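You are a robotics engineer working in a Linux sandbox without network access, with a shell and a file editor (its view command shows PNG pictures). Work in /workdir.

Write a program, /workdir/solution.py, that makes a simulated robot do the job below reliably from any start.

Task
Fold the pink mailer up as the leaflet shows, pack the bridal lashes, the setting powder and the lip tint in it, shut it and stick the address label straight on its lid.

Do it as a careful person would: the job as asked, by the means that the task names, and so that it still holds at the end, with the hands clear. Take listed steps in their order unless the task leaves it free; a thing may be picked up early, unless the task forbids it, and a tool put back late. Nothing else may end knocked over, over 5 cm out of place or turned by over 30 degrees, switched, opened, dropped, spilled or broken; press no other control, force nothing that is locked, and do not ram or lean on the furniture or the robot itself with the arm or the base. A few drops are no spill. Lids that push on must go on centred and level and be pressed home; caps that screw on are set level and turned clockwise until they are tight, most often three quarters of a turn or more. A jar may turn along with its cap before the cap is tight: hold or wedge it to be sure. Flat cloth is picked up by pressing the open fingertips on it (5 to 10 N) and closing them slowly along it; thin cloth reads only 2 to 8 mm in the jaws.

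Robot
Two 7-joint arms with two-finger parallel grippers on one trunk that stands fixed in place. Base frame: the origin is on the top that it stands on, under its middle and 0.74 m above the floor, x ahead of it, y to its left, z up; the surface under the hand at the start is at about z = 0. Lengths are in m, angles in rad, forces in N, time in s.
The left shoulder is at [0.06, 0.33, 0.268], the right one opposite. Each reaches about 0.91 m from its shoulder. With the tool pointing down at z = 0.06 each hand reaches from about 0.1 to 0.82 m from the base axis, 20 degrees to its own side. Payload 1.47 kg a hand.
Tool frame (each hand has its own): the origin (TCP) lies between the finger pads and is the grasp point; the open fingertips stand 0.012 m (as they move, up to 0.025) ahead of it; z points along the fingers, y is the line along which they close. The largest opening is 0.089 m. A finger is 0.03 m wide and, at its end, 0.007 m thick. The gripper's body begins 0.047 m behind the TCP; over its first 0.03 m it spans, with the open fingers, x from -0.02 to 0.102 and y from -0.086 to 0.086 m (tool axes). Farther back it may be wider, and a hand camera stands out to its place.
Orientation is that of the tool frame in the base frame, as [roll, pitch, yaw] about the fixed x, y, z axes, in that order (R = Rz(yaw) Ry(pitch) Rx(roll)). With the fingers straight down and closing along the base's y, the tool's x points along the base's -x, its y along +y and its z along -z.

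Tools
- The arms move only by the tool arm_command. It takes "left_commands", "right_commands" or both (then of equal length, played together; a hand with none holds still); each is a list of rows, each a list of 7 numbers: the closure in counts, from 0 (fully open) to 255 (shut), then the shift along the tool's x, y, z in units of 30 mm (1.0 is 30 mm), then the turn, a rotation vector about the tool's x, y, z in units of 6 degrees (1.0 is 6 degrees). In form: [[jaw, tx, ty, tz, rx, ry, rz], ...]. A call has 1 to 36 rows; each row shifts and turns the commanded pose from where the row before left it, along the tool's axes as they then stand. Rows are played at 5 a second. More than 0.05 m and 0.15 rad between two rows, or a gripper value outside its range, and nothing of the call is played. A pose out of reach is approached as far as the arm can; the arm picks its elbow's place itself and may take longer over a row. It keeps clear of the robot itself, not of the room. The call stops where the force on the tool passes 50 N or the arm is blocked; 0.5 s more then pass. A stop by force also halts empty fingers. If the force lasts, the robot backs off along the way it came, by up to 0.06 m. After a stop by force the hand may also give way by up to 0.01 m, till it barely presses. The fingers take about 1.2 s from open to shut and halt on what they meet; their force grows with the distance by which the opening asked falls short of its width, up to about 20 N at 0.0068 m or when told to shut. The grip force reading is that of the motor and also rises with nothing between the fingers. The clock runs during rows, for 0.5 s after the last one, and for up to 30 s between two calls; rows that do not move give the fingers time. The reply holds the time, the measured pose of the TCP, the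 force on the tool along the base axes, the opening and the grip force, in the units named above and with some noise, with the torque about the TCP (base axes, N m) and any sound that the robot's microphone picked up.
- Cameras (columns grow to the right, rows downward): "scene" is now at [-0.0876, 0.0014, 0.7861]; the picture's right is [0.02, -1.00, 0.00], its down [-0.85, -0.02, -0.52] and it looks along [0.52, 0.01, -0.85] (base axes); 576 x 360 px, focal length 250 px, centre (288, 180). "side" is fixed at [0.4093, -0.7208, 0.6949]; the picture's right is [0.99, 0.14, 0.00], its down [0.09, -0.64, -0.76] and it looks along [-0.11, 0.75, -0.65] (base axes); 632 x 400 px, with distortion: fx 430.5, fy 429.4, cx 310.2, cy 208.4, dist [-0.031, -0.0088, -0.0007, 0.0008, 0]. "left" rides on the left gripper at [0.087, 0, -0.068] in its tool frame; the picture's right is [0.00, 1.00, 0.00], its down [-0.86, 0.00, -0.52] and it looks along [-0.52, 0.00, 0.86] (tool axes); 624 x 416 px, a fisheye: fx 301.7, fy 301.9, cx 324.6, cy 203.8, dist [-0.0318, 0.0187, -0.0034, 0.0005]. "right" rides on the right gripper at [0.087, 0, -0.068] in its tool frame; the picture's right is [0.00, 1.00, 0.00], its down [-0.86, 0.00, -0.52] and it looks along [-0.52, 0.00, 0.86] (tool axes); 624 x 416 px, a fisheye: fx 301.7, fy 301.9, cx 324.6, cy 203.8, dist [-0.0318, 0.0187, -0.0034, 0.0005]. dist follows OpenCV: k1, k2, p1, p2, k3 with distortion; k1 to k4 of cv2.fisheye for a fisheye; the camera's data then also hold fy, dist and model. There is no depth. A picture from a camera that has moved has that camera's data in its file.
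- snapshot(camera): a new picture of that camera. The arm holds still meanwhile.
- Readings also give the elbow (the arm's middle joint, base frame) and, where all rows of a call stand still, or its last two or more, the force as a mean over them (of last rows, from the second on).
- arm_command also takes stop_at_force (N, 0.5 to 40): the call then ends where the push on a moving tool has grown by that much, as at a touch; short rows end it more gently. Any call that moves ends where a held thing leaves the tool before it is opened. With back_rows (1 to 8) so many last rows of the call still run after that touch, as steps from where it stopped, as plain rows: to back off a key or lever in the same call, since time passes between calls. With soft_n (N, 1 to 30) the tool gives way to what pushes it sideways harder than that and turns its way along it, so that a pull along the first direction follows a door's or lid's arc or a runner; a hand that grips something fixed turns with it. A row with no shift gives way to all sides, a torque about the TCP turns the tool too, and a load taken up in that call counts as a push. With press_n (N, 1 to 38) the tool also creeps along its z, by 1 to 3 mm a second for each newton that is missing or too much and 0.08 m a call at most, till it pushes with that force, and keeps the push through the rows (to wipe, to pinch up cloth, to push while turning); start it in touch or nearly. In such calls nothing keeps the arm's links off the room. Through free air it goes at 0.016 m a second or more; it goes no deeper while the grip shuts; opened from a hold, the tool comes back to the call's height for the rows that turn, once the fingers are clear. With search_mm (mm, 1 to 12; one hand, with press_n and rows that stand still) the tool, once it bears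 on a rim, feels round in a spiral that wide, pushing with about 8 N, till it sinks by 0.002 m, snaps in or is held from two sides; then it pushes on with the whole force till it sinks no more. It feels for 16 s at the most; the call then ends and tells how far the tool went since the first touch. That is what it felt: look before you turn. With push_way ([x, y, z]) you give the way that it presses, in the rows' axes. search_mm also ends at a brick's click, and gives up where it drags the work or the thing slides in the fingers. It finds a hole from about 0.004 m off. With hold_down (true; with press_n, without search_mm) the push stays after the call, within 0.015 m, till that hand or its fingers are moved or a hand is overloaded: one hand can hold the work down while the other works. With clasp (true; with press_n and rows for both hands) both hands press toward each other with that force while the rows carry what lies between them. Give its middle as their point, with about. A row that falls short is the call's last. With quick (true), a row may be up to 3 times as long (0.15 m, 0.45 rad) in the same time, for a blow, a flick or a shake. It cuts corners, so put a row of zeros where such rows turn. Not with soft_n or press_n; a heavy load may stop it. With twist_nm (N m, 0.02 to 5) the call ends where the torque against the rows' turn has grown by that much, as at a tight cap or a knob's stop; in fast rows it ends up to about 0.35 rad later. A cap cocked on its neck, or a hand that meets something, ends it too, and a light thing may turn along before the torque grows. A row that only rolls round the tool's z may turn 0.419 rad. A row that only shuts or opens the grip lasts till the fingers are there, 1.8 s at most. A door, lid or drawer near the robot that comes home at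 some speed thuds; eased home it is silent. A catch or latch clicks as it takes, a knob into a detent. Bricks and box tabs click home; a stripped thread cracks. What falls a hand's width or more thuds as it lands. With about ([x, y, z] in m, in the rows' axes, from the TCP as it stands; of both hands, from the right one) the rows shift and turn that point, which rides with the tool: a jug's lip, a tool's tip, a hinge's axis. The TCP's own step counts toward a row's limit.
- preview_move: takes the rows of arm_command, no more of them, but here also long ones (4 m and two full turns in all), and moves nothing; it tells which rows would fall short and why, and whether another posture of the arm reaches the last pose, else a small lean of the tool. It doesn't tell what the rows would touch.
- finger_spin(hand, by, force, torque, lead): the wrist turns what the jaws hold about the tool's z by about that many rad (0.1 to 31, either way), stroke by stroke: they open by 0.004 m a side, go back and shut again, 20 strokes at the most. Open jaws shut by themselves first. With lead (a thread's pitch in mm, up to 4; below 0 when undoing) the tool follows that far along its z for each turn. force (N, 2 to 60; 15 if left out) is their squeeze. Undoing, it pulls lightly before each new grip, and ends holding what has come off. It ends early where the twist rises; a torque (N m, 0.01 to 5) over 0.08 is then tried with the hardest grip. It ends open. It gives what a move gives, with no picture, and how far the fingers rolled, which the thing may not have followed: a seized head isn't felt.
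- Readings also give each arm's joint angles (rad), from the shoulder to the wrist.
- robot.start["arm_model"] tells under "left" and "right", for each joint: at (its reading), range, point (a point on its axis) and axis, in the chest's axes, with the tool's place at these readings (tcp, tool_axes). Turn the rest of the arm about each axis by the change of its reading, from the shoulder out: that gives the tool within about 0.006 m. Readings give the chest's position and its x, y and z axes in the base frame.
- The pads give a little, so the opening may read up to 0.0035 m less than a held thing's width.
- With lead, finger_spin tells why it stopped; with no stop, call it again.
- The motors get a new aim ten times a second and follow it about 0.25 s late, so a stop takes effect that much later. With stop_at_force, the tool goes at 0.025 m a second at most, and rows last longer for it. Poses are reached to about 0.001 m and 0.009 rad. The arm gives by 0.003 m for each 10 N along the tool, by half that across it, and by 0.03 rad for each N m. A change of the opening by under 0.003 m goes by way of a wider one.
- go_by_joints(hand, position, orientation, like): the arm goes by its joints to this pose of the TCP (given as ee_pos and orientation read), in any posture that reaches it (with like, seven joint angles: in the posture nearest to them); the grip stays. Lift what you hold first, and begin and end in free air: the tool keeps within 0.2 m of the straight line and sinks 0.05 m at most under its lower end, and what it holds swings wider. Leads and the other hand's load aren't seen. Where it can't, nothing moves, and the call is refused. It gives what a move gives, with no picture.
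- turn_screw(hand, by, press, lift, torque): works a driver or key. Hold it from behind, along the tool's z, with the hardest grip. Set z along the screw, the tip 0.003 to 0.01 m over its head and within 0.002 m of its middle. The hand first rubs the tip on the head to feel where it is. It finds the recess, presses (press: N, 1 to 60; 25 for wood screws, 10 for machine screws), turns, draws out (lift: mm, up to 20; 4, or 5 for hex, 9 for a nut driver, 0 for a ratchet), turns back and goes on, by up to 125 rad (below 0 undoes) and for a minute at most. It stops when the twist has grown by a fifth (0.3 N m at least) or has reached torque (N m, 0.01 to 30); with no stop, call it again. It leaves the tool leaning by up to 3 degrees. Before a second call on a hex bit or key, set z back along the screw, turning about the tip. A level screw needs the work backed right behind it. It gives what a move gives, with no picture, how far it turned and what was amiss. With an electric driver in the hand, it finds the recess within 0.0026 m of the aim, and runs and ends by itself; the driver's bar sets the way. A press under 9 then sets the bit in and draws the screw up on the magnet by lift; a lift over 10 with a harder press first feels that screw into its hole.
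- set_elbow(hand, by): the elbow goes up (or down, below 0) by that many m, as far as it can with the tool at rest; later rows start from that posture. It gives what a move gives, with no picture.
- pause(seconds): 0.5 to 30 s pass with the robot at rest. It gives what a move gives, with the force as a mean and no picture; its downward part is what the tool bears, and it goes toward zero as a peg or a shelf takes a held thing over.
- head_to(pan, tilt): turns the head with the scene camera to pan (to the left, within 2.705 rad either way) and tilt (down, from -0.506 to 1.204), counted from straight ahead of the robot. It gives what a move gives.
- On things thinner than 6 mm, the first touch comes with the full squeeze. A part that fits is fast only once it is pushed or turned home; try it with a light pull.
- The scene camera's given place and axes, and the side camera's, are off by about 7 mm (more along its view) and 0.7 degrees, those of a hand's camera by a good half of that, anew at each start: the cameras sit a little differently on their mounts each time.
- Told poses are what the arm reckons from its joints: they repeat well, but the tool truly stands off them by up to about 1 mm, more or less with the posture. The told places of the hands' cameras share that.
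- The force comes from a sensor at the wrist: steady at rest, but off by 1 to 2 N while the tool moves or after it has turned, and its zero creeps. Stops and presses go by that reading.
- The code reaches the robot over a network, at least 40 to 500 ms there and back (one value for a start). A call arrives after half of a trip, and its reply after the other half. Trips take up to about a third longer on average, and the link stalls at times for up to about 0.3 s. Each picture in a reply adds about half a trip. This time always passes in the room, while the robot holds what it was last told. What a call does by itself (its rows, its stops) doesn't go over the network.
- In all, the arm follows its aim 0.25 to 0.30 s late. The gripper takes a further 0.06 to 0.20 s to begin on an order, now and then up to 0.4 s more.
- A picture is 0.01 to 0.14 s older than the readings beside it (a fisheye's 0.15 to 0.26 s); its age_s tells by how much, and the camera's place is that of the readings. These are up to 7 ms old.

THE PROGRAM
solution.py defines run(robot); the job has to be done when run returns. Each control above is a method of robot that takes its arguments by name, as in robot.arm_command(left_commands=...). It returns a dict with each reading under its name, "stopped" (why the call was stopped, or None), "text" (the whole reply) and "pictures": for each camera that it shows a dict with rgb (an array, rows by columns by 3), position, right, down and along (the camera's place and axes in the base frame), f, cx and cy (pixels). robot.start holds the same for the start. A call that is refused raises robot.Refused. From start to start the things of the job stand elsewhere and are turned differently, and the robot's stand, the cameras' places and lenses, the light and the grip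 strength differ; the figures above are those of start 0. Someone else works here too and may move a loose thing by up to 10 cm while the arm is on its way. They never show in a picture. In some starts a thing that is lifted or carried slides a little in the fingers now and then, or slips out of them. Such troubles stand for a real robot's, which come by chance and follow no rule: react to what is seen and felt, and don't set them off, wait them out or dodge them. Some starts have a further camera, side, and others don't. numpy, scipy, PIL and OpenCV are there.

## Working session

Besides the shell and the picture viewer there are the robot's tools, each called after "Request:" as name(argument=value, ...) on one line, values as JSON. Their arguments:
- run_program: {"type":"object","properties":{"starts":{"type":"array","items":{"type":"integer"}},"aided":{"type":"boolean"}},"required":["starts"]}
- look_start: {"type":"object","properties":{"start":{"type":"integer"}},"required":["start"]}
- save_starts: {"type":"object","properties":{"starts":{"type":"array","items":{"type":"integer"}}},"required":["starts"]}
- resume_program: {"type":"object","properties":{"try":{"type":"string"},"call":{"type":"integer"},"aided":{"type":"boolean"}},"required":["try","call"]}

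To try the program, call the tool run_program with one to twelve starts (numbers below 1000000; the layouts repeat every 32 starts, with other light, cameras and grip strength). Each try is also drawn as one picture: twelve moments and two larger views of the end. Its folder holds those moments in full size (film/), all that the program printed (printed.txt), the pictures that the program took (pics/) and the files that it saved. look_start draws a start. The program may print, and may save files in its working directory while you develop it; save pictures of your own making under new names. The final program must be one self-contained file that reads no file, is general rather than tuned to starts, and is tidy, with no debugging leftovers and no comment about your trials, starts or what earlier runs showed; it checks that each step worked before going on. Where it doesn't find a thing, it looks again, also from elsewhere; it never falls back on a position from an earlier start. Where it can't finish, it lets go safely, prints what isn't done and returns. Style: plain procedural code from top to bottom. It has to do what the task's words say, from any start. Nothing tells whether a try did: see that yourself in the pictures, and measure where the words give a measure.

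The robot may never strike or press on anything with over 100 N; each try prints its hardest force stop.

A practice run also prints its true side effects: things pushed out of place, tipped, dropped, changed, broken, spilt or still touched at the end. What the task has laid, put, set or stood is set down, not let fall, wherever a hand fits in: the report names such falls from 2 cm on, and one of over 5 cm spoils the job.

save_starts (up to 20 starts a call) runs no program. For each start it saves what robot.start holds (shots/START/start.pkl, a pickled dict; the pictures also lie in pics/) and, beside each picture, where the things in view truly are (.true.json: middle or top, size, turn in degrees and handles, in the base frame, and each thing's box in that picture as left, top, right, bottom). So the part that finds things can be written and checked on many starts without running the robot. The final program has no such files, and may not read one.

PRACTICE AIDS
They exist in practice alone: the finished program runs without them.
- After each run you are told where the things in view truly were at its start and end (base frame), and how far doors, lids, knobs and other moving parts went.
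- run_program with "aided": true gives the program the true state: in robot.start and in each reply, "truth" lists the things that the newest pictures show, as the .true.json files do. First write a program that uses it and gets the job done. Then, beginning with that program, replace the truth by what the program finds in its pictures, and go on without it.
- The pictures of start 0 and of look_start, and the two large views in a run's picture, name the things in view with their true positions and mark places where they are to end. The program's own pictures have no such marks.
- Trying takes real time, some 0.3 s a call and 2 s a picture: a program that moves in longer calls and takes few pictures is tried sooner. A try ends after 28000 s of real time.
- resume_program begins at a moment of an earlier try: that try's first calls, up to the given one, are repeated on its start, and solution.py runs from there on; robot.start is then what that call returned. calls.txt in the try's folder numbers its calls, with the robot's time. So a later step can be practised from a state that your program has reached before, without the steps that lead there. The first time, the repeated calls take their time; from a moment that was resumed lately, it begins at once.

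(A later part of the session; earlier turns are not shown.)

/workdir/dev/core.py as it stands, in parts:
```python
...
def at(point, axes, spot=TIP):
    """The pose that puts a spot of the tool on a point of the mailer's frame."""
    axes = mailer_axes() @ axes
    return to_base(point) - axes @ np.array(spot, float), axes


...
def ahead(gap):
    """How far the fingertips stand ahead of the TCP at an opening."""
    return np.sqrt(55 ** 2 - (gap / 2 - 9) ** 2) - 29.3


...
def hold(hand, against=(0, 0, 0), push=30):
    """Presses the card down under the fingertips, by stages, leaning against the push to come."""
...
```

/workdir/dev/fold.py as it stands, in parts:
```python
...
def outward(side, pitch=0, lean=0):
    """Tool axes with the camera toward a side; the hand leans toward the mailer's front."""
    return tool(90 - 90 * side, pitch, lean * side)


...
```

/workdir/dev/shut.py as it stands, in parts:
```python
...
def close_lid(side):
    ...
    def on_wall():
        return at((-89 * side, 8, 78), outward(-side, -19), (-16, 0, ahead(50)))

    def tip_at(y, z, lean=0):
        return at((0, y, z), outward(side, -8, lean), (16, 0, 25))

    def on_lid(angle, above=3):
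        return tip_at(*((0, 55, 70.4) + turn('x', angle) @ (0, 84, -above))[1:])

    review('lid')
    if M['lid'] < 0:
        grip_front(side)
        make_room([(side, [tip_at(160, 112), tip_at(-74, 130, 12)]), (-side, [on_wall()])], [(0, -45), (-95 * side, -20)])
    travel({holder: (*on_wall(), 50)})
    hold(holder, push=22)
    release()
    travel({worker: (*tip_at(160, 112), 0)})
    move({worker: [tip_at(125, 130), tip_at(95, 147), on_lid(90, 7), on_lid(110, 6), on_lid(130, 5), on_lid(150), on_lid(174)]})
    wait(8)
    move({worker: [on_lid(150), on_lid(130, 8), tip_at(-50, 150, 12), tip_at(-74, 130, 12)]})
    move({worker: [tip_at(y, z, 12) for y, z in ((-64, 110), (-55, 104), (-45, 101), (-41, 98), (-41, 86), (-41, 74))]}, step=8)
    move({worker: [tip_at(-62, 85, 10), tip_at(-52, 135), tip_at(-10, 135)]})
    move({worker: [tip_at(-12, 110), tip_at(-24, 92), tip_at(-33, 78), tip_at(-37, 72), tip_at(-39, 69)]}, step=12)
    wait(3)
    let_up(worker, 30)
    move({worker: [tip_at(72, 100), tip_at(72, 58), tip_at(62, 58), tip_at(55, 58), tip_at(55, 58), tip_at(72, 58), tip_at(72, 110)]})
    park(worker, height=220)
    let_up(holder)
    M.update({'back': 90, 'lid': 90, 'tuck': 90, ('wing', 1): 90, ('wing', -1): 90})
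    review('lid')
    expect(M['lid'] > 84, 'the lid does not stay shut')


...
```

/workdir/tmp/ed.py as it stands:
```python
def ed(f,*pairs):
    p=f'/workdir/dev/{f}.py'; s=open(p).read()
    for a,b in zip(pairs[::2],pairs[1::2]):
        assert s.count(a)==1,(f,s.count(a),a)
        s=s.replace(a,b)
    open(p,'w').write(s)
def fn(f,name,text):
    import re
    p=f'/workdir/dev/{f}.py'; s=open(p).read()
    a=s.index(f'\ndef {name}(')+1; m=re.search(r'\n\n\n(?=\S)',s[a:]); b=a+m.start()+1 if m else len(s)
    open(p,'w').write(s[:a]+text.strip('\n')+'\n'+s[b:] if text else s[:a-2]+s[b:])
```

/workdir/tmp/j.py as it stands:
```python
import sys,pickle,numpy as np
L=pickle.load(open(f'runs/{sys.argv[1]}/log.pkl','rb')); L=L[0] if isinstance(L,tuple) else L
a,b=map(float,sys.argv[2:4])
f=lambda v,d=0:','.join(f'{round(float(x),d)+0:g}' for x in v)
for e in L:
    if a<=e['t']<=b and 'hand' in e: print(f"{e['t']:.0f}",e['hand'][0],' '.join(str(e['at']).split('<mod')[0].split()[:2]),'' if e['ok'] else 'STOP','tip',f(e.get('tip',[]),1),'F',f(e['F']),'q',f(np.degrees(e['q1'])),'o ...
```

```bash
cd /workdir; cut -c1-200 runs/102_start26/log.txt; python3 tmp/j.py 101_start26 595 625 | cut -c1-200
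```

```text
# find the things t569.7
# shut the lid t569.7
  loc t573 (455,-7,74) fw=90/90 bw=87/86 d=-0.2,0.7,0.7 b0.2 1s
  room close_lid:1289 455,-7,74 -15 -> 425,-7,89 14,7
  loc t579 (425,-8,89) fw=90/90 bw=87/86 d=0.6,1.6,0.5 b0.1 0s
  close_lid:1294 t598 R(16,125,132)F(1,1,1)o0.0 fw=90/90 bw=88/86 l=-25/-36 tf=68/66 d=0.6,0.6,0.5
  close_lid:1294 t599 R(15,95,149)F(0,2,1)o0.0 fw=90/90 bw=91/86 l=-18/-36 tf=67/66 d=0.6,0.6,0.5
  close_lid:1294 t601 R(15,62,156)F(0,2,0)o0.0 fw=90/90 bw=91/86 l=1/-36 tf=67/66 d=0.6,0.6,0.5
  close_lid:1294 t602 R(14,31,153)F(0,1,1)o0.0 fw=90/90 bw=91/86 l=19/-36 tf=67/66 d=0.6,0.6,0.5
  close_lid:1294 t603 R(15,5,140)F(1,2,1)o0.0 fw=90/90 bw=91/86 l=37/-36 tf=67/66 d=0.6,0.6,0.5
  close_lid:1294 t604 R(15,-16,117)F(0,2,1)o0.0 fw=90/90 bw=91/86 l=57/-36 tf=67/66 d=0.6,0.6,0.5
  close_lid:1294 t606 R(15,-29,85)F(0,1,2)o0.0 fw=90/90 bw=91/86 l=82/-36 tf=67/66 d=0.6,0.6,0.5
  close_lid:1296 t616 R(14,-16,117)F(0,1,1)o0.0 fw=90/90 bw=91/86 l=58/-36 tf=67/66 d=0.6,0.6,0.5
  close_lid:1296 t617 R(15,7,141)F(1,0,1)o0.0 fw=90/90 bw=91/86 l=50/-36 tf=67/66 d=0.6,0.6,0.5
  close_lid:1296 t619 R(14,-50,151)F(1,0,0)o0.0 fw=90/90 bw=91/86 l=50/-36 tf=67/66 d=0.6,0.6,0.5
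  close_lid:1296 t620 R(15,-74,132)F(0,0,1)o0.0 fw=90/90 bw=91/86 l=50/-36 tf=67/66 d=0.6,0.6,0.5
  close_lid:1297 t622 R(15,-64,112)F(0,0,1)o0.0 fw=90/90 bw=91/86 l=50/-36 tf=76/66 d=0.6,0.6,0.5
  close_lid:1297 t623 R(15,-56,106)F(-1,-2,1)o0.0 fw=90/90 bw=91/86 l=50/-36 tf=91/66 d=0.6,0.6,0.5
  close_lid:1297 t625 R(15,-46,104)F(0,-2,2)o0.0 fw=90/90 bw=87/86 l=53/-36 tf=100/66 d=0.6,0.6,0.5
  close_lid:1297 t626 R(15,-42,101)F(0,-2,2)o0.0 fw=90/90 bw=83/86 l=58/-36 tf=101/66 d=0.6,0.6,0.5
  close_lid:1297 t628 R(15,-43,89)F(-1,-4,3)o0.0 fw=90/90 l=65/-36 tf=108/66 d=0.6,0.6,-0.5
  close_lid:1297 t629 R(15,-44,78)F(-1,-4,3)o0.0 fw=90/90 l=71/-36 tf=114/66 d=0.6,0.6,-0.5
  close_lid:1298 t630 R(16,-62,87)F(0,0,1)o0.0 fw=90/90 bw=83/86 l=71/-36 tf=98/66 d=0.6,0.6,-0.5
  close_lid:1298 t632 R(15,-52,137)F(0,1,1)o0.0 fw=90/90 bw=83/86 l=71/-36 tf=98/66 d=0.6,0.6,-0.5
  close_lid:1298 t633 R(15,-10,137)F(0,1,0)o0.0 fw=90/90 bw=83/86 l=71/-36 tf=98/66 d=0.6,0.6,-0.5
  close_lid:1299 t635 R(15,-12,112)F(0,1,1)o0.0 fw=90/90 bw=83/86 l=71/-36 tf=98/66 d=0.6,0.6,-0.5
  close_lid:1299 t637 R(15,-24,94)F(0,0,1)o0.0 fw=90/90 bw=84/86 l=82/-36 tf=94/66 d=0.6,0.6,-0.5
  close_lid:1299 t638 R(15,-33,80)F(1,1,2)o0.0 fw=90/90 bw=89/86 l=87/-36 tf=92/66 d=0.6,0.6,-0.5
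  close_lid:1299 t640 R(15,-37,74)F(1,1,2)o0.0 fw=90/90 bw=91/86 l=89/-36 tf=91/66 d=-0.4,0.6,-0.5
  close_lid:1299 t641 R(15,-39,71)F(0,1,1)o0.0 fw=89/90 bw=91/86 l=91/-36 tf=88/66 d=-0.4,0.6,-0.5
  close_lid:1302 t647 R(17,72,103)F(0,1,1)o0.0 fw=89/90 bw=91/86 l=91/-36 tf=88/66 d=-0.4,0.6,-0.5
  close_lid:1302 t648 R(17,71,61)F(0,1,1)o0.0 bw=91/86 l=91/-36 tf=89/66 d=-0.4,0.6,-0.5
  close_lid:1302 t650 R(17,64,61)F(-1,6,3)o0.0 fw=89/90 bw=91/86 l=91/-36 tf=89/66 d=-0.4,0.6,-0.5
  close_lid:1302 t651 R(16,59,60)F(-3,9,4)o0.0 fw=89/90 bw=91/86 l=91/-36 tf=89/66 d=0.7,-5.4,2.5
  close_lid:1302 t652 R(16,59,60)F(-3,9,4)o0.0 fw=89/90 bw=91/86 l=91/-36 tf=89/66 d=0.7,-6.4,2.5
  close_lid:1302 t654 R(17,72,61)F(0,1,1)o0.0 fw=89/90 bw=91/86 l=91/-36 tf=89/66 d=0.7,-6.4,2.5
  close_lid:1302 t655 R(16,72,113)F(0,0,1)o0.0 fw=89/90 bw=91/86 l=91/-36 tf=89/66 d=0.7,-6.4,2.5
   ! t660 stopped in row 1 (left hand): the held thing left the tool let_up:321 close_lid:1304
  loc t663 (432,-8,92) fw=89/90 bw=91/90 l=91/90 tf=89/90 llw=100/90 rlw=100/90 d=0.6,0.6,-0.1 b0.2 1s
  stop t663 L(251,21,235)F(1,1,1)o88.8 R(-249,42,234)F(0,1,1)o88.4 fw=89/90 bw=91/90 l=91/90 tf=89/90 llw=100/90 rlw=100/90 d=0.6,0.6,-0.1
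595 l hold:313 close_lid:1258  tip 102.1,7,64.9 F -4,2,20 q 41,2,-14,144,37,31,85 o51.5
596 l hold:313 close_lid:1258  tip 102.6,6.9,64.8 F -4,1,21 q 41,2,-14,144,38,31,84 o51.5
598 r let_go:763 release:770  tip -14.8,-50.7,81.9 F 0,0,1 q 51,14,-20,126,38,37,92 o24.1
601 r travel:283 close_lid:1260  tip 16,159.6,114.1 F 0,0,1 q 60,-11,-3,146,6,38,143 o0.0
603 r close_lid:1261  tip 15.9,-29.9,85.5 F -1,1,2 q 53,15,-15,120,16,41,118 o0.0
613 r close_lid:1263  tip 15.3,-74.6,133.4 F 0,1,1 q 45,25,-16,96,21,68,111 o0.0
616 r close_lid:1264  tip 15.5,-43.3,78.6 F 4,-1,3 q 47,24,-14,106,23,57,110 o0.0
618 r close_lid:1265  tip 15.7,-13.6,141.3 F 4,0,5 q 55,7,-16,121,11,47,123 o0.0
621 r close_lid:1266  tip 16,-39.5,71.5 F 1,1,3 q 52,18,-14,119,17,40,116 o0.0
```

```bash
cd /workdir; cat > tmp/e.py <<'E'
exec(open('tmp/ed.py').read())
ed('shut',"tip_at(72, 58), tip_at(62, 58), tip_at(55, 58), tip_at(55, 58), tip_at(72, 58), tip_at(72, 110)]","tip_at(72, 58), tip_at(61, 58), tip_at(61, 58), tip_at(72, 58), tip_at(72, 110)]")
E
python3 tmp/e.py;  python3 dev/mk.py "from=101_start26:shut the lid" "stop=make room" spy=close_lid
```

```text
resume 101_start26 call 308 ('shut the lid', 574.5) ['308 574.5 s arm_command']
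```

Request:
resume_program(try="101_start26", call=308, aided=true)

```text
start 26: the program ran to its end; ended at 639 s after 64 calls; force stops 0; side effects: none; picture: runs/103_start26/film.png
truly, at the start (base frame, m): pink mailer middle [0.313, 0.026, 0.002], turned 116.0 degrees; bridal lashes middle [0.388, -0.291, 0.013], turned 90.0 degrees; pink mailer inside top [0.31, 0.025, 0.003], turned 116.0 degrees; setting powder middle [0.232, -0.291, 0.013], turned 90.0 degrees; lip tint middle [0.31, -0.291, 0.014], turned 90.0 degrees; address label middle [0.344, 0.365, 0.076], turned 78.0 degrees; order tray middle [0.308, -0.291, 0.006], turned 90.0 degrees; pink mailer left inner wall middle [0.403, -0.156, 0.002], turned to -0.0 degrees (shut 90.0, open 0.0); pink mailer left wall top middle [0.387, -0.123, 0.002], turned to -0.0 degrees (shut 90.0, open 0.0); pink mailer front wall middle [0.39, 0.064, 0.002], turned to 0.0 degrees (shut 90.0, open 0.0); pink mailer right front ear middle [0.34, 0.165, 0.002], turned to -0.0 degrees (shut 90.0, open 0.0); pink mailer left outer wall middle [0.37, -0.089, 0.002], turned to -0.0 degrees (shut 90.0, open 0.0); pink mailer left back ear middle [0.287, -0.112, 0.002], turned to 0.0 degrees (shut 90.0, open 0.0); pink mailer right outer wall middle [0.257, 0.141, 0.002], turned to -0.0 degrees (shut 90.0, open 0.0); pink mailer right wall top middle [0.24, 0.175, 0.002], turned to -0.0 degrees (shut 90.0, open 0.0); pink mailer left front ear middle [0.439, -0.038, 0.002], turned to -0.0 degrees (shut 90.0, open 0.0)
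truly, at the end (base frame, m): address label middle [0.344, 0.365, 0.076], turned 78.0 degrees; pink mailer left wall top middle [0.424, -0.097, 0.071], turned to 88.8 degrees (shut 90.0, open 0.0); pink mailer right wall top middle [0.426, 0.083, 0.071], turned to 88.1 degrees (shut 90.0, open 0.0); pink mailer left outer wall middle [0.424, -0.1, 0.036], turned to 89.6 degrees (shut 90.0, open 0.0); pink mailer right outer wall middle [0.426, 0.087, 0.036], turned to 89.6 degrees (shut 90.0, open 0.0); order tray middle [0.308, -0.291, 0.006], turned 90.0 degrees; pink mailer left lid wing middle [0.423, -0.084, 0.044], turned to 100.1 degrees (shut 90.0, open 0.0); pink mailer left inner wall middle [0.424, -0.093, 0.037], turned to 90.6 degrees (shut 90.0, open 0.0); pink mailer right lid wing middle [0.424, 0.071, 0.044], turned to 100.1 degrees (shut 90.0, open 0.0); pink mailer right inner wall middle [0.426, 0.08, 0.037], turned to 91.3 degrees (shut 90.0, open 0.0); label feeder middle [0.285, 0.378, 0.038], turned 78.0 degrees; pink mailer lid middle [0.425, -0.007, 0.069], turned to 90.6 degrees (shut 90.0, open 0.0); pink mailer back wall middle [0.374, -0.006, 0.036], turned to 91.1 degrees (shut 90.0, open 0.0); pink mailer front wall middle [0.477, -0.007, 0.036], turned to 89.2 degrees (shut 90.0, open 0.0)
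truly, parts that move: pink mailer left inner wall turns from 90 (shut) to 0 (open) degrees: -0 at the start, -0 to 90.6 on the way, 90.6 at the end; pink mailer left wall top turns from 90 (shut) to 0 (open) degrees: -0 at the start, -0 to 89.3 on the way, 88.8 at the end; pink mailer front wall turns from 90 (shut) to 0 (open) degrees: 0 at the start, 0 to 89.9 on the way, 89.2 at the end; pink mailer right front ear turns from 90 (shut) to 0 (open) degrees: -0 at the start, -0 to -0 on the way, -0 at the end; pink mailer left outer wall turns from 90 (shut) to 0 (open) degrees: -0 at the start, -0 to 89.6 on the way, 89.6 at the end; pink mailer left back ear turns from 90 (shut) to 0 (open) degrees: 0 at the start, 0 to 89.5 on the way, 89.5 at the end; pink mailer right outer wall turns from 90 (shut) to 0 (open) degrees: -0 at the start, -0 to 90.3 on the way, 89.6 at the end; pink mailer right wall top turns from 90 (shut) to 0 (open) degrees: -0 at the start, -0 to 88.2 on the way, 88.1 at the end
```

```bash
cd /workdir; grep -v "hold:" runs/103_start26/log.txt | cut -c1-200
```

```text
# find the things t569.7
# shut the lid t569.7
  travel:284 t572 L(224,118,236)F(0,1,1)o88.8 R(1,-51,40)F(0,1,1)o2.6 fw=90/90 bw=87/86 d=-0.3,0.5,0.4
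  loc t573 (455,-7,74) fw=90/90 bw=87/86 d=-0.1,1,0.8 b0.2 0s
  room close_lid:1289 455,-7,74 -15 -> 425,-7,89 14,7
  slide:733 t578 L(224,119,236)F(0,2,1)o88.8 R(7,-20,40)F(0,0,1)o2.6 fw=90/90 bw=87/86 d=-8.3,29.9,15.8
  loc t579 (425,-7,89) fw=90/90 bw=87/86 l=-38/-37 d=0,0.8,0.6 b0.1 0s
  travel:284 t582 L(104,8,71)F(0,1,2)o49.5 R(1,-51,40)F(0,1,1)o2.6 fw=90/90 bw=87/86 d=0,0.8,0.6
  let_go:764 t597 L(103,7,65)F(1,4,23)o52.1 R(-14,-51,83)F(1,0,1)o24.1 fw=90/90 bw=87/86 d=0,0.8,0.6
  travel:284 t601 L(103,7,65)F(1,4,22)o52.1 R(15,160,115)F(1,1,0)o0.0 fw=90/90 bw=87/86 l=-38/-37 tf=67/66 d=0,0.8,0.6
  close_lid:1294 t603 L(103,7,65)F(1,4,22)o52.1 R(15,-30,85)F(1,0,2)o0.0 fw=90/90 bw=91/86 l=81/-37 tf=67/66 d=0,0.8,0.6
  close_lid:1296 t614 L(103,7,65)F(1,4,22)o52.1 R(16,-75,131)F(0,0,0)o0.0 fw=90/90 bw=91/86 l=49/-37 tf=67/66 d=0,0.8,-0.4
  close_lid:1297 t617 L(103,7,65)F(1,3,22)o52.1 R(16,-43,78)F(0,-4,3)o0.0 fw=90/90 bw=83/86 l=71/-37 tf=114/66 d=0,0.8,-0.4
  close_lid:1298 t619 L(103,7,65)F(1,3,22)o52.1 R(15,-11,137)F(0,0,0)o0.0 fw=90/90 bw=83/86 l=70/-37 tf=99/66 d=0,0.8,-0.4
  close_lid:1299 t621 L(103,7,65)F(1,3,22)o52.1 R(16,-39,71)F(1,1,1)o0.0 fw=89/90 bw=91/86 l=91/-37 tf=89/66 d=0,0.8,-0.4
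  let_up:321 t626 L(103,7,65)F(2,3,22)o52.1 R(16,-40,102)F(1,1,1)o0.0 fw=89/90 bw=91/86 l=91/-37 tf=89/66 d=0,0.8,-0.4
  close_lid:1302 t629 L(103,7,65)F(2,3,22)o52.1 R(16,72,112)F(1,0,1)o0.0 fw=89/90 bw=91/86 l=91/-37 tf=89/66 d=0.1,-0.2,0.6
  travel:284 t632 L(103,7,64)F(2,3,21)o52.1 R(-251,23,235)F(0,1,1)o88.4 fw=89/90 bw=91/86 l=91/-37 tf=89/66 d=0.1,-0.2,-0.4
   ! t633 stopped in row 1 (left hand): the held thing left the tool let_up:321 close_lid:1304
  let_up:321 t633 L(104,9,79)F(0,1,1)o49.5 R(-250,23,235)F(0,1,1)o88.4 fw=89/90 bw=91/86 l=91/-37 tf=89/66 d=0.1,-0.2,0.6
  travel:284 t636 L(251,27,234)F(1,1,1)o88.8 R(-250,23,235)F(0,1,1)o88.4 llw=100/90 rlw=100/90 d=0.1,-0.2,0.6
  loc t637 (426,-7,90) fw=89/90 bw=91/90 l=91/91 tf=89/90 llw=100/90 rlw=100/90 d=-0.1,1.3,0.4 b0.3 1s
  stop t637 L(251,28,234)F(1,1,1)o88.8 R(-250,25,235)F(0,1,1)o88.4 fw=89/90 bw=91/90 l=91/91 tf=89/90 llw=100/90 rlw=100/90 d=-0.1,1.3,0.4
```

```bash
cd /workdir; grep -A8 "^# pack the lip" runs/101_start26/log.txt | cut -c1-200; python3 tmp/j.py 101_start26 655 668 | cut -c1-200;  python3 tmp/j.py 101_start26 705 722 | cut -c1-200; python3 tmp/p.py 3 0.7 101_start26:574-584:scene 101_start26:630-634:scene,left,right,side
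```

```text
# pack the lip tint t437.4
  loc t444 (432,43,70) l=-31/-34 d=-0.4,-0.1,-0.4 b0.6 0s
  elbow t451 right 49,-63,-35,164,-37,70,31 -> 22,-53,-12,166,-12,60,10
  find lip ti ('312,-292,90', '1.7,-0.7,0,0')
  find lip ti ('311,-290,90', '0.8,0.9,0,0')
  find lip ti ('431,49,66', '4.2,4.8,-4.5,0')
# fold one wing t473.1
  loc t480 (432,43,70) l=-31/-34 d=-0.5,0,-0.4 b0.5 0s
  room fold_wing:1203 432,43,70 -118 -> 442,33,100 14,13
662 r close_lid:1263  tip 15.8,-75.2,133.4 F 0,0,1 q 41,14,-10,112,19,58,126 o0.0
665 r close_lid:1264  tip 15.8,-43.6,79 F 4,-1,3 q 42,15,-8,120,22,48,126 o0.0
666 r close_lid:1265  tip 16,-13.9,141.8 F 3,-2,6 q 50,1,-8,129,5,43,146 o0.0
711 r close_lid:1263  tip 15.8,-73.8,132.3 F -1,0,0 q -34,9,69,127,8,47,151 o0.0
714 r close_lid:1264  tip 15.9,-43.4,77.4 F 4,-4,3 q -25,15,62,133,1,36,159 o0.0
716 r close_lid:1265  tip 15.8,-9.5,136.7 F -1,0,0 q -24,-11,69,135,17,42,158 o0.0
718 r close_lid:1266  tip 15.8,-39.3,71 F 0,0,1 q -17,10,58,137,-13,30,175 o0.0
6 (582, 1311, 3)
```

View /workdir/tmp/o.png

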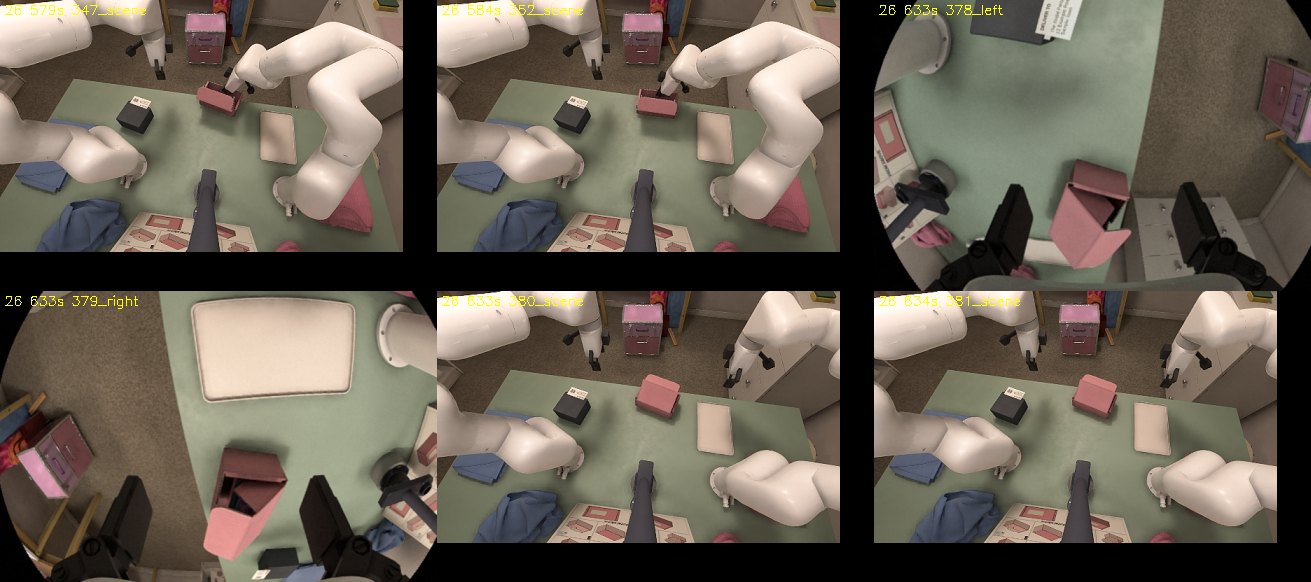

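```bash
cd /workdir; cat > tmp/e.py <<'E'
exec(open('tmp/ed.py').read())
ed('shut',"at((-89 * side, 8, 78), outward(-side, -19), (-16, 0, ahead(50)))","at((-89 * side, 2, 78), outward(-side, -19), (-16, 0, ahead(70)))",
"(*on_wall(), 50)})\n    hold(holder, push=22)","(*on_wall(), 70)})\n    hold(holder, push=26)",
"(-41, 86), (-41, 74))]}, step=8)","(-41, 86), (-43, 73), (-58, 74))]}, step=8)")
E
python3 tmp/e.py;  python3 dev/mk.py "from=101_start26:shut the lid" "stop=make room" spy=close_lid
```

```text
resume 101_start26 call 308 ('shut the lid', 574.5) ['308 574.5 s arm_command']
```

Request:
resume_program(try="101_start26", call=308, aided=true)

```text
start 26: the program ran to its end; ended at 643 s after 64 calls; force stops 0; side effects: none; picture: runs/104_start26/film.png
truly, at the start (base frame, m): pink mailer middle [0.313, 0.026, 0.002], turned 116.0 degrees; bridal lashes middle [0.388, -0.291, 0.013], turned 90.0 degrees; pink mailer inside top [0.31, 0.025, 0.003], turned 116.0 degrees; setting powder middle [0.232, -0.291, 0.013], turned 90.0 degrees; lip tint middle [0.31, -0.291, 0.014], turned 90.0 degrees; address label middle [0.344, 0.365, 0.076], turned 78.0 degrees; order tray middle [0.308, -0.291, 0.006], turned 90.0 degrees; pink mailer left inner wall middle [0.403, -0.156, 0.002], turned to -0.0 degrees (shut 90.0, open 0.0); pink mailer left wall top middle [0.387, -0.123, 0.002], turned to -0.0 degrees (shut 90.0, open 0.0); pink mailer front wall middle [0.39, 0.064, 0.002], turned to 0.0 degrees (shut 90.0, open 0.0); pink mailer right front ear middle [0.34, 0.165, 0.002], turned to -0.0 degrees (shut 90.0, open 0.0); pink mailer left outer wall middle [0.37, -0.089, 0.002], turned to -0.0 degrees (shut 90.0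, open 0.0); pink mailer left back ear middle [0.287, -0.112, 0.002], turned to 0.0 degrees (shut 90.0, open 0.0); pink mailer right outer wall middle [0.257, 0.141, 0.002], turned to -0.0 degrees (shut 90.0, open 0.0); pink mailer right wall top middle [0.24, 0.175, 0.002], turned to -0.0 degrees (shut 90.0, open 0.0); pink mailer left front ear middle [0.439, -0.038, 0.002], turned to -0.0 degrees (shut 90.0, open 0.0)
truly, at the end (base frame, m): address label middle [0.344, 0.365, 0.076], turned 78.0 degrees; pink mailer left wall top middle [0.425, -0.098, 0.071], turned to 88.6 degrees (shut 90.0, open 0.0); pink mailer right wall top middle [0.426, 0.082, 0.071], turned to 88.3 degrees (shut 90.0, open 0.0); pink mailer left outer wall middle [0.425, -0.102, 0.036], turned to 89.6 degrees (shut 90.0, open 0.0); order tray middle [0.308, -0.291, 0.006], turned 90.0 degrees; pink mailer right outer wall middle [0.426, 0.085, 0.036], turned to 89.6 degrees (shut 90.0, open 0.0); pink mailer left lid wing middle [0.424, -0.086, 0.044], turned to 100.1 degrees (shut 90.0, open 0.0); pink mailer left inner wall middle [0.425, -0.095, 0.037], turned to 90.8 degrees (shut 90.0, open 0.0); pink mailer right lid wing middle [0.424, 0.069, 0.044], turned to 100.1 degrees (shut 90.0, open 0.0); pink mailer right inner wall middle [0.426, 0.078, 0.037], turned to 91.1 degrees (shut 90.0, open 0.0); label feeder middle [0.285, 0.378, 0.038], turned 78.0 degrees; pink mailer lid middle [0.426, -0.008, 0.069], turned to 90.8 degrees (shut 90.0, open 0.0); pink mailer back wall middle [0.375, -0.008, 0.036], turned to 91.1 degrees (shut 90.0, open 0.0); pink mailer front wall middle [0.478, -0.008, 0.036], turned to 89.2 degrees (shut 90.0, open 0.0)
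truly, parts that move: pink mailer left inner wall turns from 90 (shut) to 0 (open) degrees: -0 at the start, -0 to 90.8 on the way, 90.8 at the end; pink mailer left wall top turns from 90 (shut) to 0 (open) degrees: -0 at the start, -0 to 89.3 on the way, 88.6 at the end; pink mailer front wall turns from 90 (shut) to 0 (open) degrees: 0 at the start, 0 to 89.9 on the way, 89.2 at the end; pink mailer right front ear turns from 90 (shut) to 0 (open) degrees: -0 at the start, -0 to -0 on the way, -0 at the end; pink mailer left outer wall turns from 90 (shut) to 0 (open) degrees: -0 at the start, -0 to 89.6 on the way, 89.6 at the end; pink mailer left back ear turns from 90 (shut) to 0 (open) degrees: 0 at the start, 0 to 89.5 on the way, 89.5 at the end; pink mailer right outer wall turns from 90 (shut) to 0 (open) degrees: -0 at the start, -0 to 90.4 on the way, 89.6 at the end; pink mailer right wall top turns from 90 (shut) to 0 (open) degrees: -0 at the start, -0 to 88.3 on the way, 88.3 at the end
```

```bash
cd /workdir; cat runs/104_start26/log.txt | cut -c1-200 | tail -n +8; python3 dev/mk.py "from=101_start55:raise the back" "stop=lock the other"; grep -A30 "^# raise the back" runs/101_start55/log.txt | cut -c1-250
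```

```text
  travel:284 t582 L(102,2,69)F(0,1,1)o69.6 R(1,-51,40)F(0,1,0)o2.6 fw=90/90 bw=87/86 d=0.7,1.4,0.5
  hold:314 t584 L(103,2,65)F(0,1,1)o69.6 R(1,-51,40)F(1,0,1)o2.6 fw=90/90 bw=87/86 d=0.7,1.4,0.5
  hold:314 t585 L(102,2,63)F(0,1,1)o69.6 R(1,-51,40)F(1,0,1)o2.6 fw=90/90 bw=87/86 d=0.7,1.4,0.5
  hold:314 t587 L(103,2,62)F(1,2,4)o70.0 R(1,-51,40)F(0,0,1)o2.6 fw=90/90 bw=87/86 d=0.7,1.4,0.5
  hold:314 t588 L(102,1,61)F(1,3,9)o70.9 R(1,-51,40)F(0,0,1)o2.6 fw=90/90 bw=87/86 d=0.7,1.4,0.5
  hold:314 t590 L(102,1,61)F(1,3,13)o71.3 R(1,-51,40)F(0,0,1)o2.6 fw=90/90 bw=87/86 d=0.7,1.4,0.5
  hold:314 t591 L(102,1,61)F(1,4,16)o71.9 R(1,-51,40)F(0,0,1)o2.6 fw=90/90 bw=87/86 d=0.7,1.4,0.5
  hold:314 t593 L(101,1,61)F(2,4,20)o72.3 R(1,-51,40)F(0,0,1)o2.6 fw=90/90 bw=87/86 d=0.7,1.4,0.5
  hold:314 t595 L(101,1,60)F(1,4,24)o72.9 R(1,-51,40)F(0,0,1)o2.6 fw=90/90 bw=87/86 d=0.7,1.4,0.5
  hold:314 t596 L(101,1,60)F(2,5,25)o73.3 R(1,-51,40)F(0,0,1)o2.6 fw=90/90 bw=87/86 d=0.7,0.4,0.5
  let_go:764 t598 L(101,1,60)F(3,4,26)o72.3 R(-14,-52,83)F(1,0,1)o24.1 fw=90/90 bw=87/86 d=-0.3,0.4,0.5
  travel:284 t602 L(101,1,60)F(2,4,26)o72.3 R(15,160,115)F(1,0,0)o0.0 fw=90/90 bw=87/86 l=-38/-37 tf=67/66 d=-0.3,0.4,0.5
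  close_lid:1294 t604 L(101,1,60)F(3,4,26)o72.3 R(15,-30,85)F(0,0,2)o0.0 fw=90/90 bw=91/86 l=81/-37 tf=67/66 d=-0.3,0.4,0.5
  close_lid:1296 t615 L(101,1,60)F(2,4,25)o72.3 R(15,-74,131)F(0,1,1)o0.0 fw=90/90 bw=91/86 l=49/-37 tf=67/66 d=-0.3,0.4,-0.5
  close_lid:1297 t618 L(101,1,60)F(2,4,25)o72.3 R(16,-58,76)F(0,0,1)o0.0 fw=90/90 l=72/-37 tf=98/66 d=-0.3,0.4,-0.5
  close_lid:1298 t621 L(101,1,60)F(3,4,25)o72.3 R(16,-11,138)F(1,0,1)o0.0 fw=90/90 bw=83/86 l=72/-37 tf=98/66 d=-0.3,0.4,-0.5
  close_lid:1299 t624 L(101,1,60)F(2,4,25)o72.3 R(15,-39,71)F(0,0,2)o0.0 fw=89/90 bw=91/86 l=91/-37 tf=89/66 d=-0.3,0.4,-0.5
  let_up:321 t629 L(101,1,60)F(2,4,25)o72.3 R(15,-38,101)F(0,1,1)o0.0 fw=89/90 bw=91/86 l=91/-37 tf=89/66 d=-0.3,0.4,-0.5
  close_lid:1302 t632 L(101,0,60)F(2,3,24)o72.9 R(17,71,113)F(1,0,1)o0.0 fw=89/90 bw=91/86 l=91/-37 tf=89/66 d=-0.3,-1.6,0.5
  travel:284 t635 L(101,0,60)F(2,3,24)o72.9 R(-250,23,235)F(0,1,1)o88.8 fw=89/90 bw=91/86 l=91/-37 tf=89/66 d=-0.3,-1.6,0.5
   ! t637 stopped in row 1 (left hand): the held thing left the tool let_up:321 close_lid:1304
  let_up:321 t637 L(100,1,77)F(1,1,1)o70.0 R(-249,23,235)F(0,1,1)o88.8 fw=89/90 bw=91/86 l=91/-37 tf=89/66 d=-0.3,-1.6,0.5
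  travel:284 t639 L(251,27,235)F(1,2,1)o88.8 R(-249,23,235)F(0,1,1)o88.8 llw=100/90 rlw=100/90 d=-0.3,-1.6,0.5
  loc t641 (427,-9,90) fw=89/90 bw=91/90 l=91/91 tf=89/90 llw=100/90 rlw=100/90 d=0.5,1,0.3 b0.2 1s
  stop t641 L(252,28,235)F(0,1,1)o88.8 R(-248,27,235)F(0,1,1)o88.8 fw=89/90 bw=91/90 l=91/91 tf=89/90 llw=100/90 rlw=100/90 d=0.5,1,0.3
resume 101_start55 call 126 ('raise the back wall', 294.5) ['125 293.3 s arm_command', '126 294.5 s pause', '127 294.8 s snapshot', '128 295.2 s snapshot', '129 295.6 s snapshot']
# raise the back wall t294.5
  elbow t300 right 21,-52,42,171,42,55,130 -> 46,-43,14,173,15,45,150
  room push_back:967 256,-73,-104 -33 -> 216,-73,-119 1,14
  loc t312 (217,-76,-119) fw=89/90 bw=46/47 d=-1.1,-2.4,0.1 tilt=1 b0.7 0s
  loc t320 (218,-74,-119) tf=6/-0 d=2.4,-2.2,0.2 b0.3 1s
  elbow t348 right 65,-46,-65,159,-37,51,-26 -> 31,-26,-27,161,2,42,-55
  loc t392 (210,-75,-119) l=-27/-33 tf=-6/-0 d=1.5,-1.4,-0.3 b0.9 1s
# lock one side t391.7
  room fold_ears:1016 210,-75,-119 -171 -> 350,-295,-94 2,51
  loc t415 (353,-298,-94) fw=90/90 bw=83/90 l=-28/-33 d=-0.5,-3.7,-0.2 b1.8 0s
  room right_back_wall:1030 353,-298,-94 -23 -> 183,-78,-139 9,54
  loc t454 (186,-76,-139) fw=89/90 bw=77/90 l=-28/-33 tf=-6/-0 rbe=98/90 d=3.4,-2.6,-0.2 tilt=1 b2.5 0s
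  elbow t464 right 56,-53,-49,160,-35,68,-94 -> 27,-39,-21,162,-11,58,-115
  room roll_side:1058 186,-76,-139 -90 -> 366,-276,-79 6,52
  loc t485 (366,-278,-79) fw=90/90 bw=82/90 l=-25/-33 rbe=98/90 d=1.9,-3.8,0.5 b0.9 0s
   ! t504 stopped in row 17 (right hand): the held thing left the tool roll_side:1071 make_side:1090
   ! t512 stopped in row 1 (right hand): the held thing left the tool let_up:320 press_tab:1080
  loc t517 (371,-288,-78) fw=90/90 bw=81/86 l=-26/-34 row=40/90 riw=63/90 d=-8.6,-6.6,-1.4 b0.7 1s
  FAIL the side wall did not click home make_side:1094 <module>:74
  at fail t517 L(-11,-58,39)F(0,0,2)o2.9 R(234,-56,235)F(0,0,0)o88.8 fw=90/90 bw=81/86 l=-26/-34 row=40/90 riw=63/90 d=-8.6,-6.6,-1.4
  loc t526 (369,-281,-78) tf=6/-0 row=40/90 rwt=42/90 riw=63/90 d=-1.3,-5.6,-0.8 b0.2 1s
  room right_back_wall:1030 369,-281,-78 -57 -> 209,-61,-128 13,71
  elbow t545 right -25,-61,20,153,17,87,60 -> -8,-57,9,154,8,83,72
  loc t547 (205,-71,-128) fw=90/90 bw=80/86 l=-26/-34 row=40/90 riw=63/90 d=-11.4,-2.9,0.2 b1.0 0s
  room roll_side:1058 205,-71,-128 -141 -> 345,-271,-78 6,49
  loc t577 (347,-266,-78) fw=90/90 bw=83/86 l=-25/-34 row=40/90 riw=63/90 d=-7.1,-6.2,-0.3 b0.7 0s
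  loc t614 (346,-264,-77) fw=90/90 bw=80/86 l=-27/-40 rbe=86/90 row=51/90 rwt=31/90 riw=46/90 d=-5.1,-5.9,-0.6 b0.8 1s
  FAIL the side wall did not click home make_side:1094 <module>:74
  at fail t614 L(-4,-57,40)F(0,0,2)o2.9 R(246,-54,236)F(0,0,0)o88.8 fw=90/90 bw=80/86 l=-27/-40 rbe=86/90 row=51/90 rwt=31/90 riw=46/90 d=-5.1,-5.9,-0.6
  loc t622 (345,-260,-77) tf=6/-0 row=51/90 rwt=31/90 riw=46/90 d=-1.4,-5.6,-0.7 b0.3 1s
  room right_back_wall:1030 345,-260,-77 -57 -> 205,-50,-127 14,61
```

```bash
cd /workdir; python3 dev/mk.py "from=101_start55:lock one side" "stop=lock the other" spy=catch_side,roll_side,press_tab
```

```text
resume 101_start55 call 166 ('lock one side', 391.7) ['165 390.4 s go_by_joints', '166 391.7 s pause', '167 391.9 s snapshot', '168 392.3 s snapshot', '169 392.7 s snapshot']
```

Request:
resume_program(try="101_start55", call=166, aided=true)

```text
start 55: the program ran to its end; ended at 731 s after 176 calls; force stops 0; side effects: none; picture: runs/105_start55/film.png
truly, at the start (base frame, m): pink mailer middle [0.122, -0.159, 0.002], turned -108.0 degrees; bridal lashes middle [0.025, 0.19, 0.013], turned -90.0 degrees; pink mailer inside top [0.126, -0.16, 0.003], turned -108.0 degrees; setting powder middle [0.181, 0.19, 0.013], turned -90.0 degrees; lip tint middle [0.103, 0.19, 0.014], turned -90.0 degrees; address label middle [0.056, -0.494, 0.076], turned -82.0 degrees; leaflet middle [0.528, -0.113, 0.133], turned -81.0 degrees; pink mailer left lid wing middle [0.316, -0.109, 0.002], turned to 0.0 degrees (shut 90.0, open 0.0); shorts middle [0.608, -0.531, 0.028], its own corners (two of the hem, then the upper outer ends) [[0.533, -0.539, 0.001], [0.623, -0.438, 0.002], [0.573, -0.481, 0.023], [0.707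, -0.492, 0.001]], the middle of its top edge [0.669, -0.477, 0.017], 20% lying open; pink mailer left back ear middle [0.237, -0.078, 0.002], turned to 0.0 degrees (shut 90.0, open 0.0); pink mailer tuck flap middle [0.361, -0.236, 0.002], turned to -0.0 degrees (shut 90.0, open 0.0); pink mailer lid middle [0.284, -0.211, 0.002], turned to -0.0 degrees (shut 90.0, open 0.0); folded shorts middle [0.34, -0.748, 0.024], turned 0.0 degrees; pink mailer right lid wing middle [0.25, -0.313, 0.002], turned to 0.0 degrees (shut 90.0, open 0.0); label feeder middle [0.117, -0.486, 0.038], turned -82.0 degrees; pink mailer back wall middle [0.204, -0.185, 0.002], turned to -0.0 degrees (shut 90.0, open 0.0)
truly, at the end (base frame, m): pink mailer middle [0.341, -0.291, 0.002], turned -83.0 degrees; bridal lashes middle [0.025, 0.19, 0.013], turned -90.0 degrees; pink mailer inside top [0.345, -0.29, 0.003], turned -83.0 degrees; setting powder middle [0.181, 0.19, 0.013], turned -90.0 degrees; lip tint middle [0.103, 0.19, 0.014], turned -90.0 degrees; address label middle [0.056, -0.494, 0.076], turned -82.0 degrees; pink mailer left lid wing middle [0.413, -0.174, 0.112], turned to -0.0 degrees (shut 90.0, open 0.0); pink mailer right inner wall middle [0.355, -0.41, 0.072], turned to 64.9 degrees (shut 90.0, open 0.0); pink mailer right lid wing middle [0.438, -0.387, 0.112], turned to 0.9 degrees (shut 90.0, open 0.0); pink mailer right wall top middle [0.359, -0.436, 0.05], turned to 39.3 degrees (shut 90.0, open 0.0); leaflet middle [0.528, -0.113, 0.133], turned -81.0 degrees; pink mailer left inner wall middle [0.317, -0.089, 0.004], turned to 1.0 degrees (shut 90.0, open 0.0); pink mailer left back ear middle [0.392, -0.173, 0.033], turned to -24.9 degrees (shut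 90.0, open 0.0); pink mailer right outer wall middle [0.355, -0.41, 0.024], turned to 40.3 degrees (shut 90.0, open 0.0); pink mailer right front ear middle [0.319, -0.384, 0.037], turned to 89.2 degrees (shut 90.0, open 0.0); pink mailer left wall top middle [0.321, -0.126, 0.002], turned to 0.9 degrees (shut 90.0, open 0.0)
truly, parts that move: pink mailer left lid wing turns from 90 (shut) to 0 (open) degrees: 0 at the start, 0 to 0.7 on the way, -0 at the end; pink mailer left back ear turns from 90 (shut) to 0 (open) degrees: 0 at the start, -49.9 to 1.4 on the way, -24.9 at the end; pink mailer tuck flap turns from 90 (shut) to 0 (open) degrees: -0 at the start, -25.5 to 113.3 on the way, 5.9 at the end; pink mailer lid turns from 90 (shut) to 0 (open) degrees: -0 at the start, -61.6 to 9.2 on the way, -25.2 at the end; pink mailer right lid wing turns from 90 (shut) to 0 (open) degrees: 0 at the start, 0 to 1.2 on the way, 0.9 at the end; pink mailer back wall turns from 90 (shut) to 0 (open) degrees: -0 at the start, -0.1 to 153.7 on the way, 83.6 at the end; pink mailer right back ear turns from 90 (shut) to 0 (open) degrees: 0 at the start, -26.4 to 170.1 on the way, 91 at the end; pink mailer right outer wall turns from 90 (shut) to 0 (open) degrees: -0 at the start, -0 to 90.4 on the way, 40.3 at the end
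Trying to lock one side: the side wall did not click home.
Trying to lock one side: the side wall did not click home.
Trying to lock one side: the side wall did not click home.
Not done: lock one side, lock the other side, pack the setting powder, pack the bridal lashes, pack the lip tint, fold one wing, fold the other wing, bend the tuck flap, shut the lid, make room for the label, take the label, lay the label on, press the label down.
```

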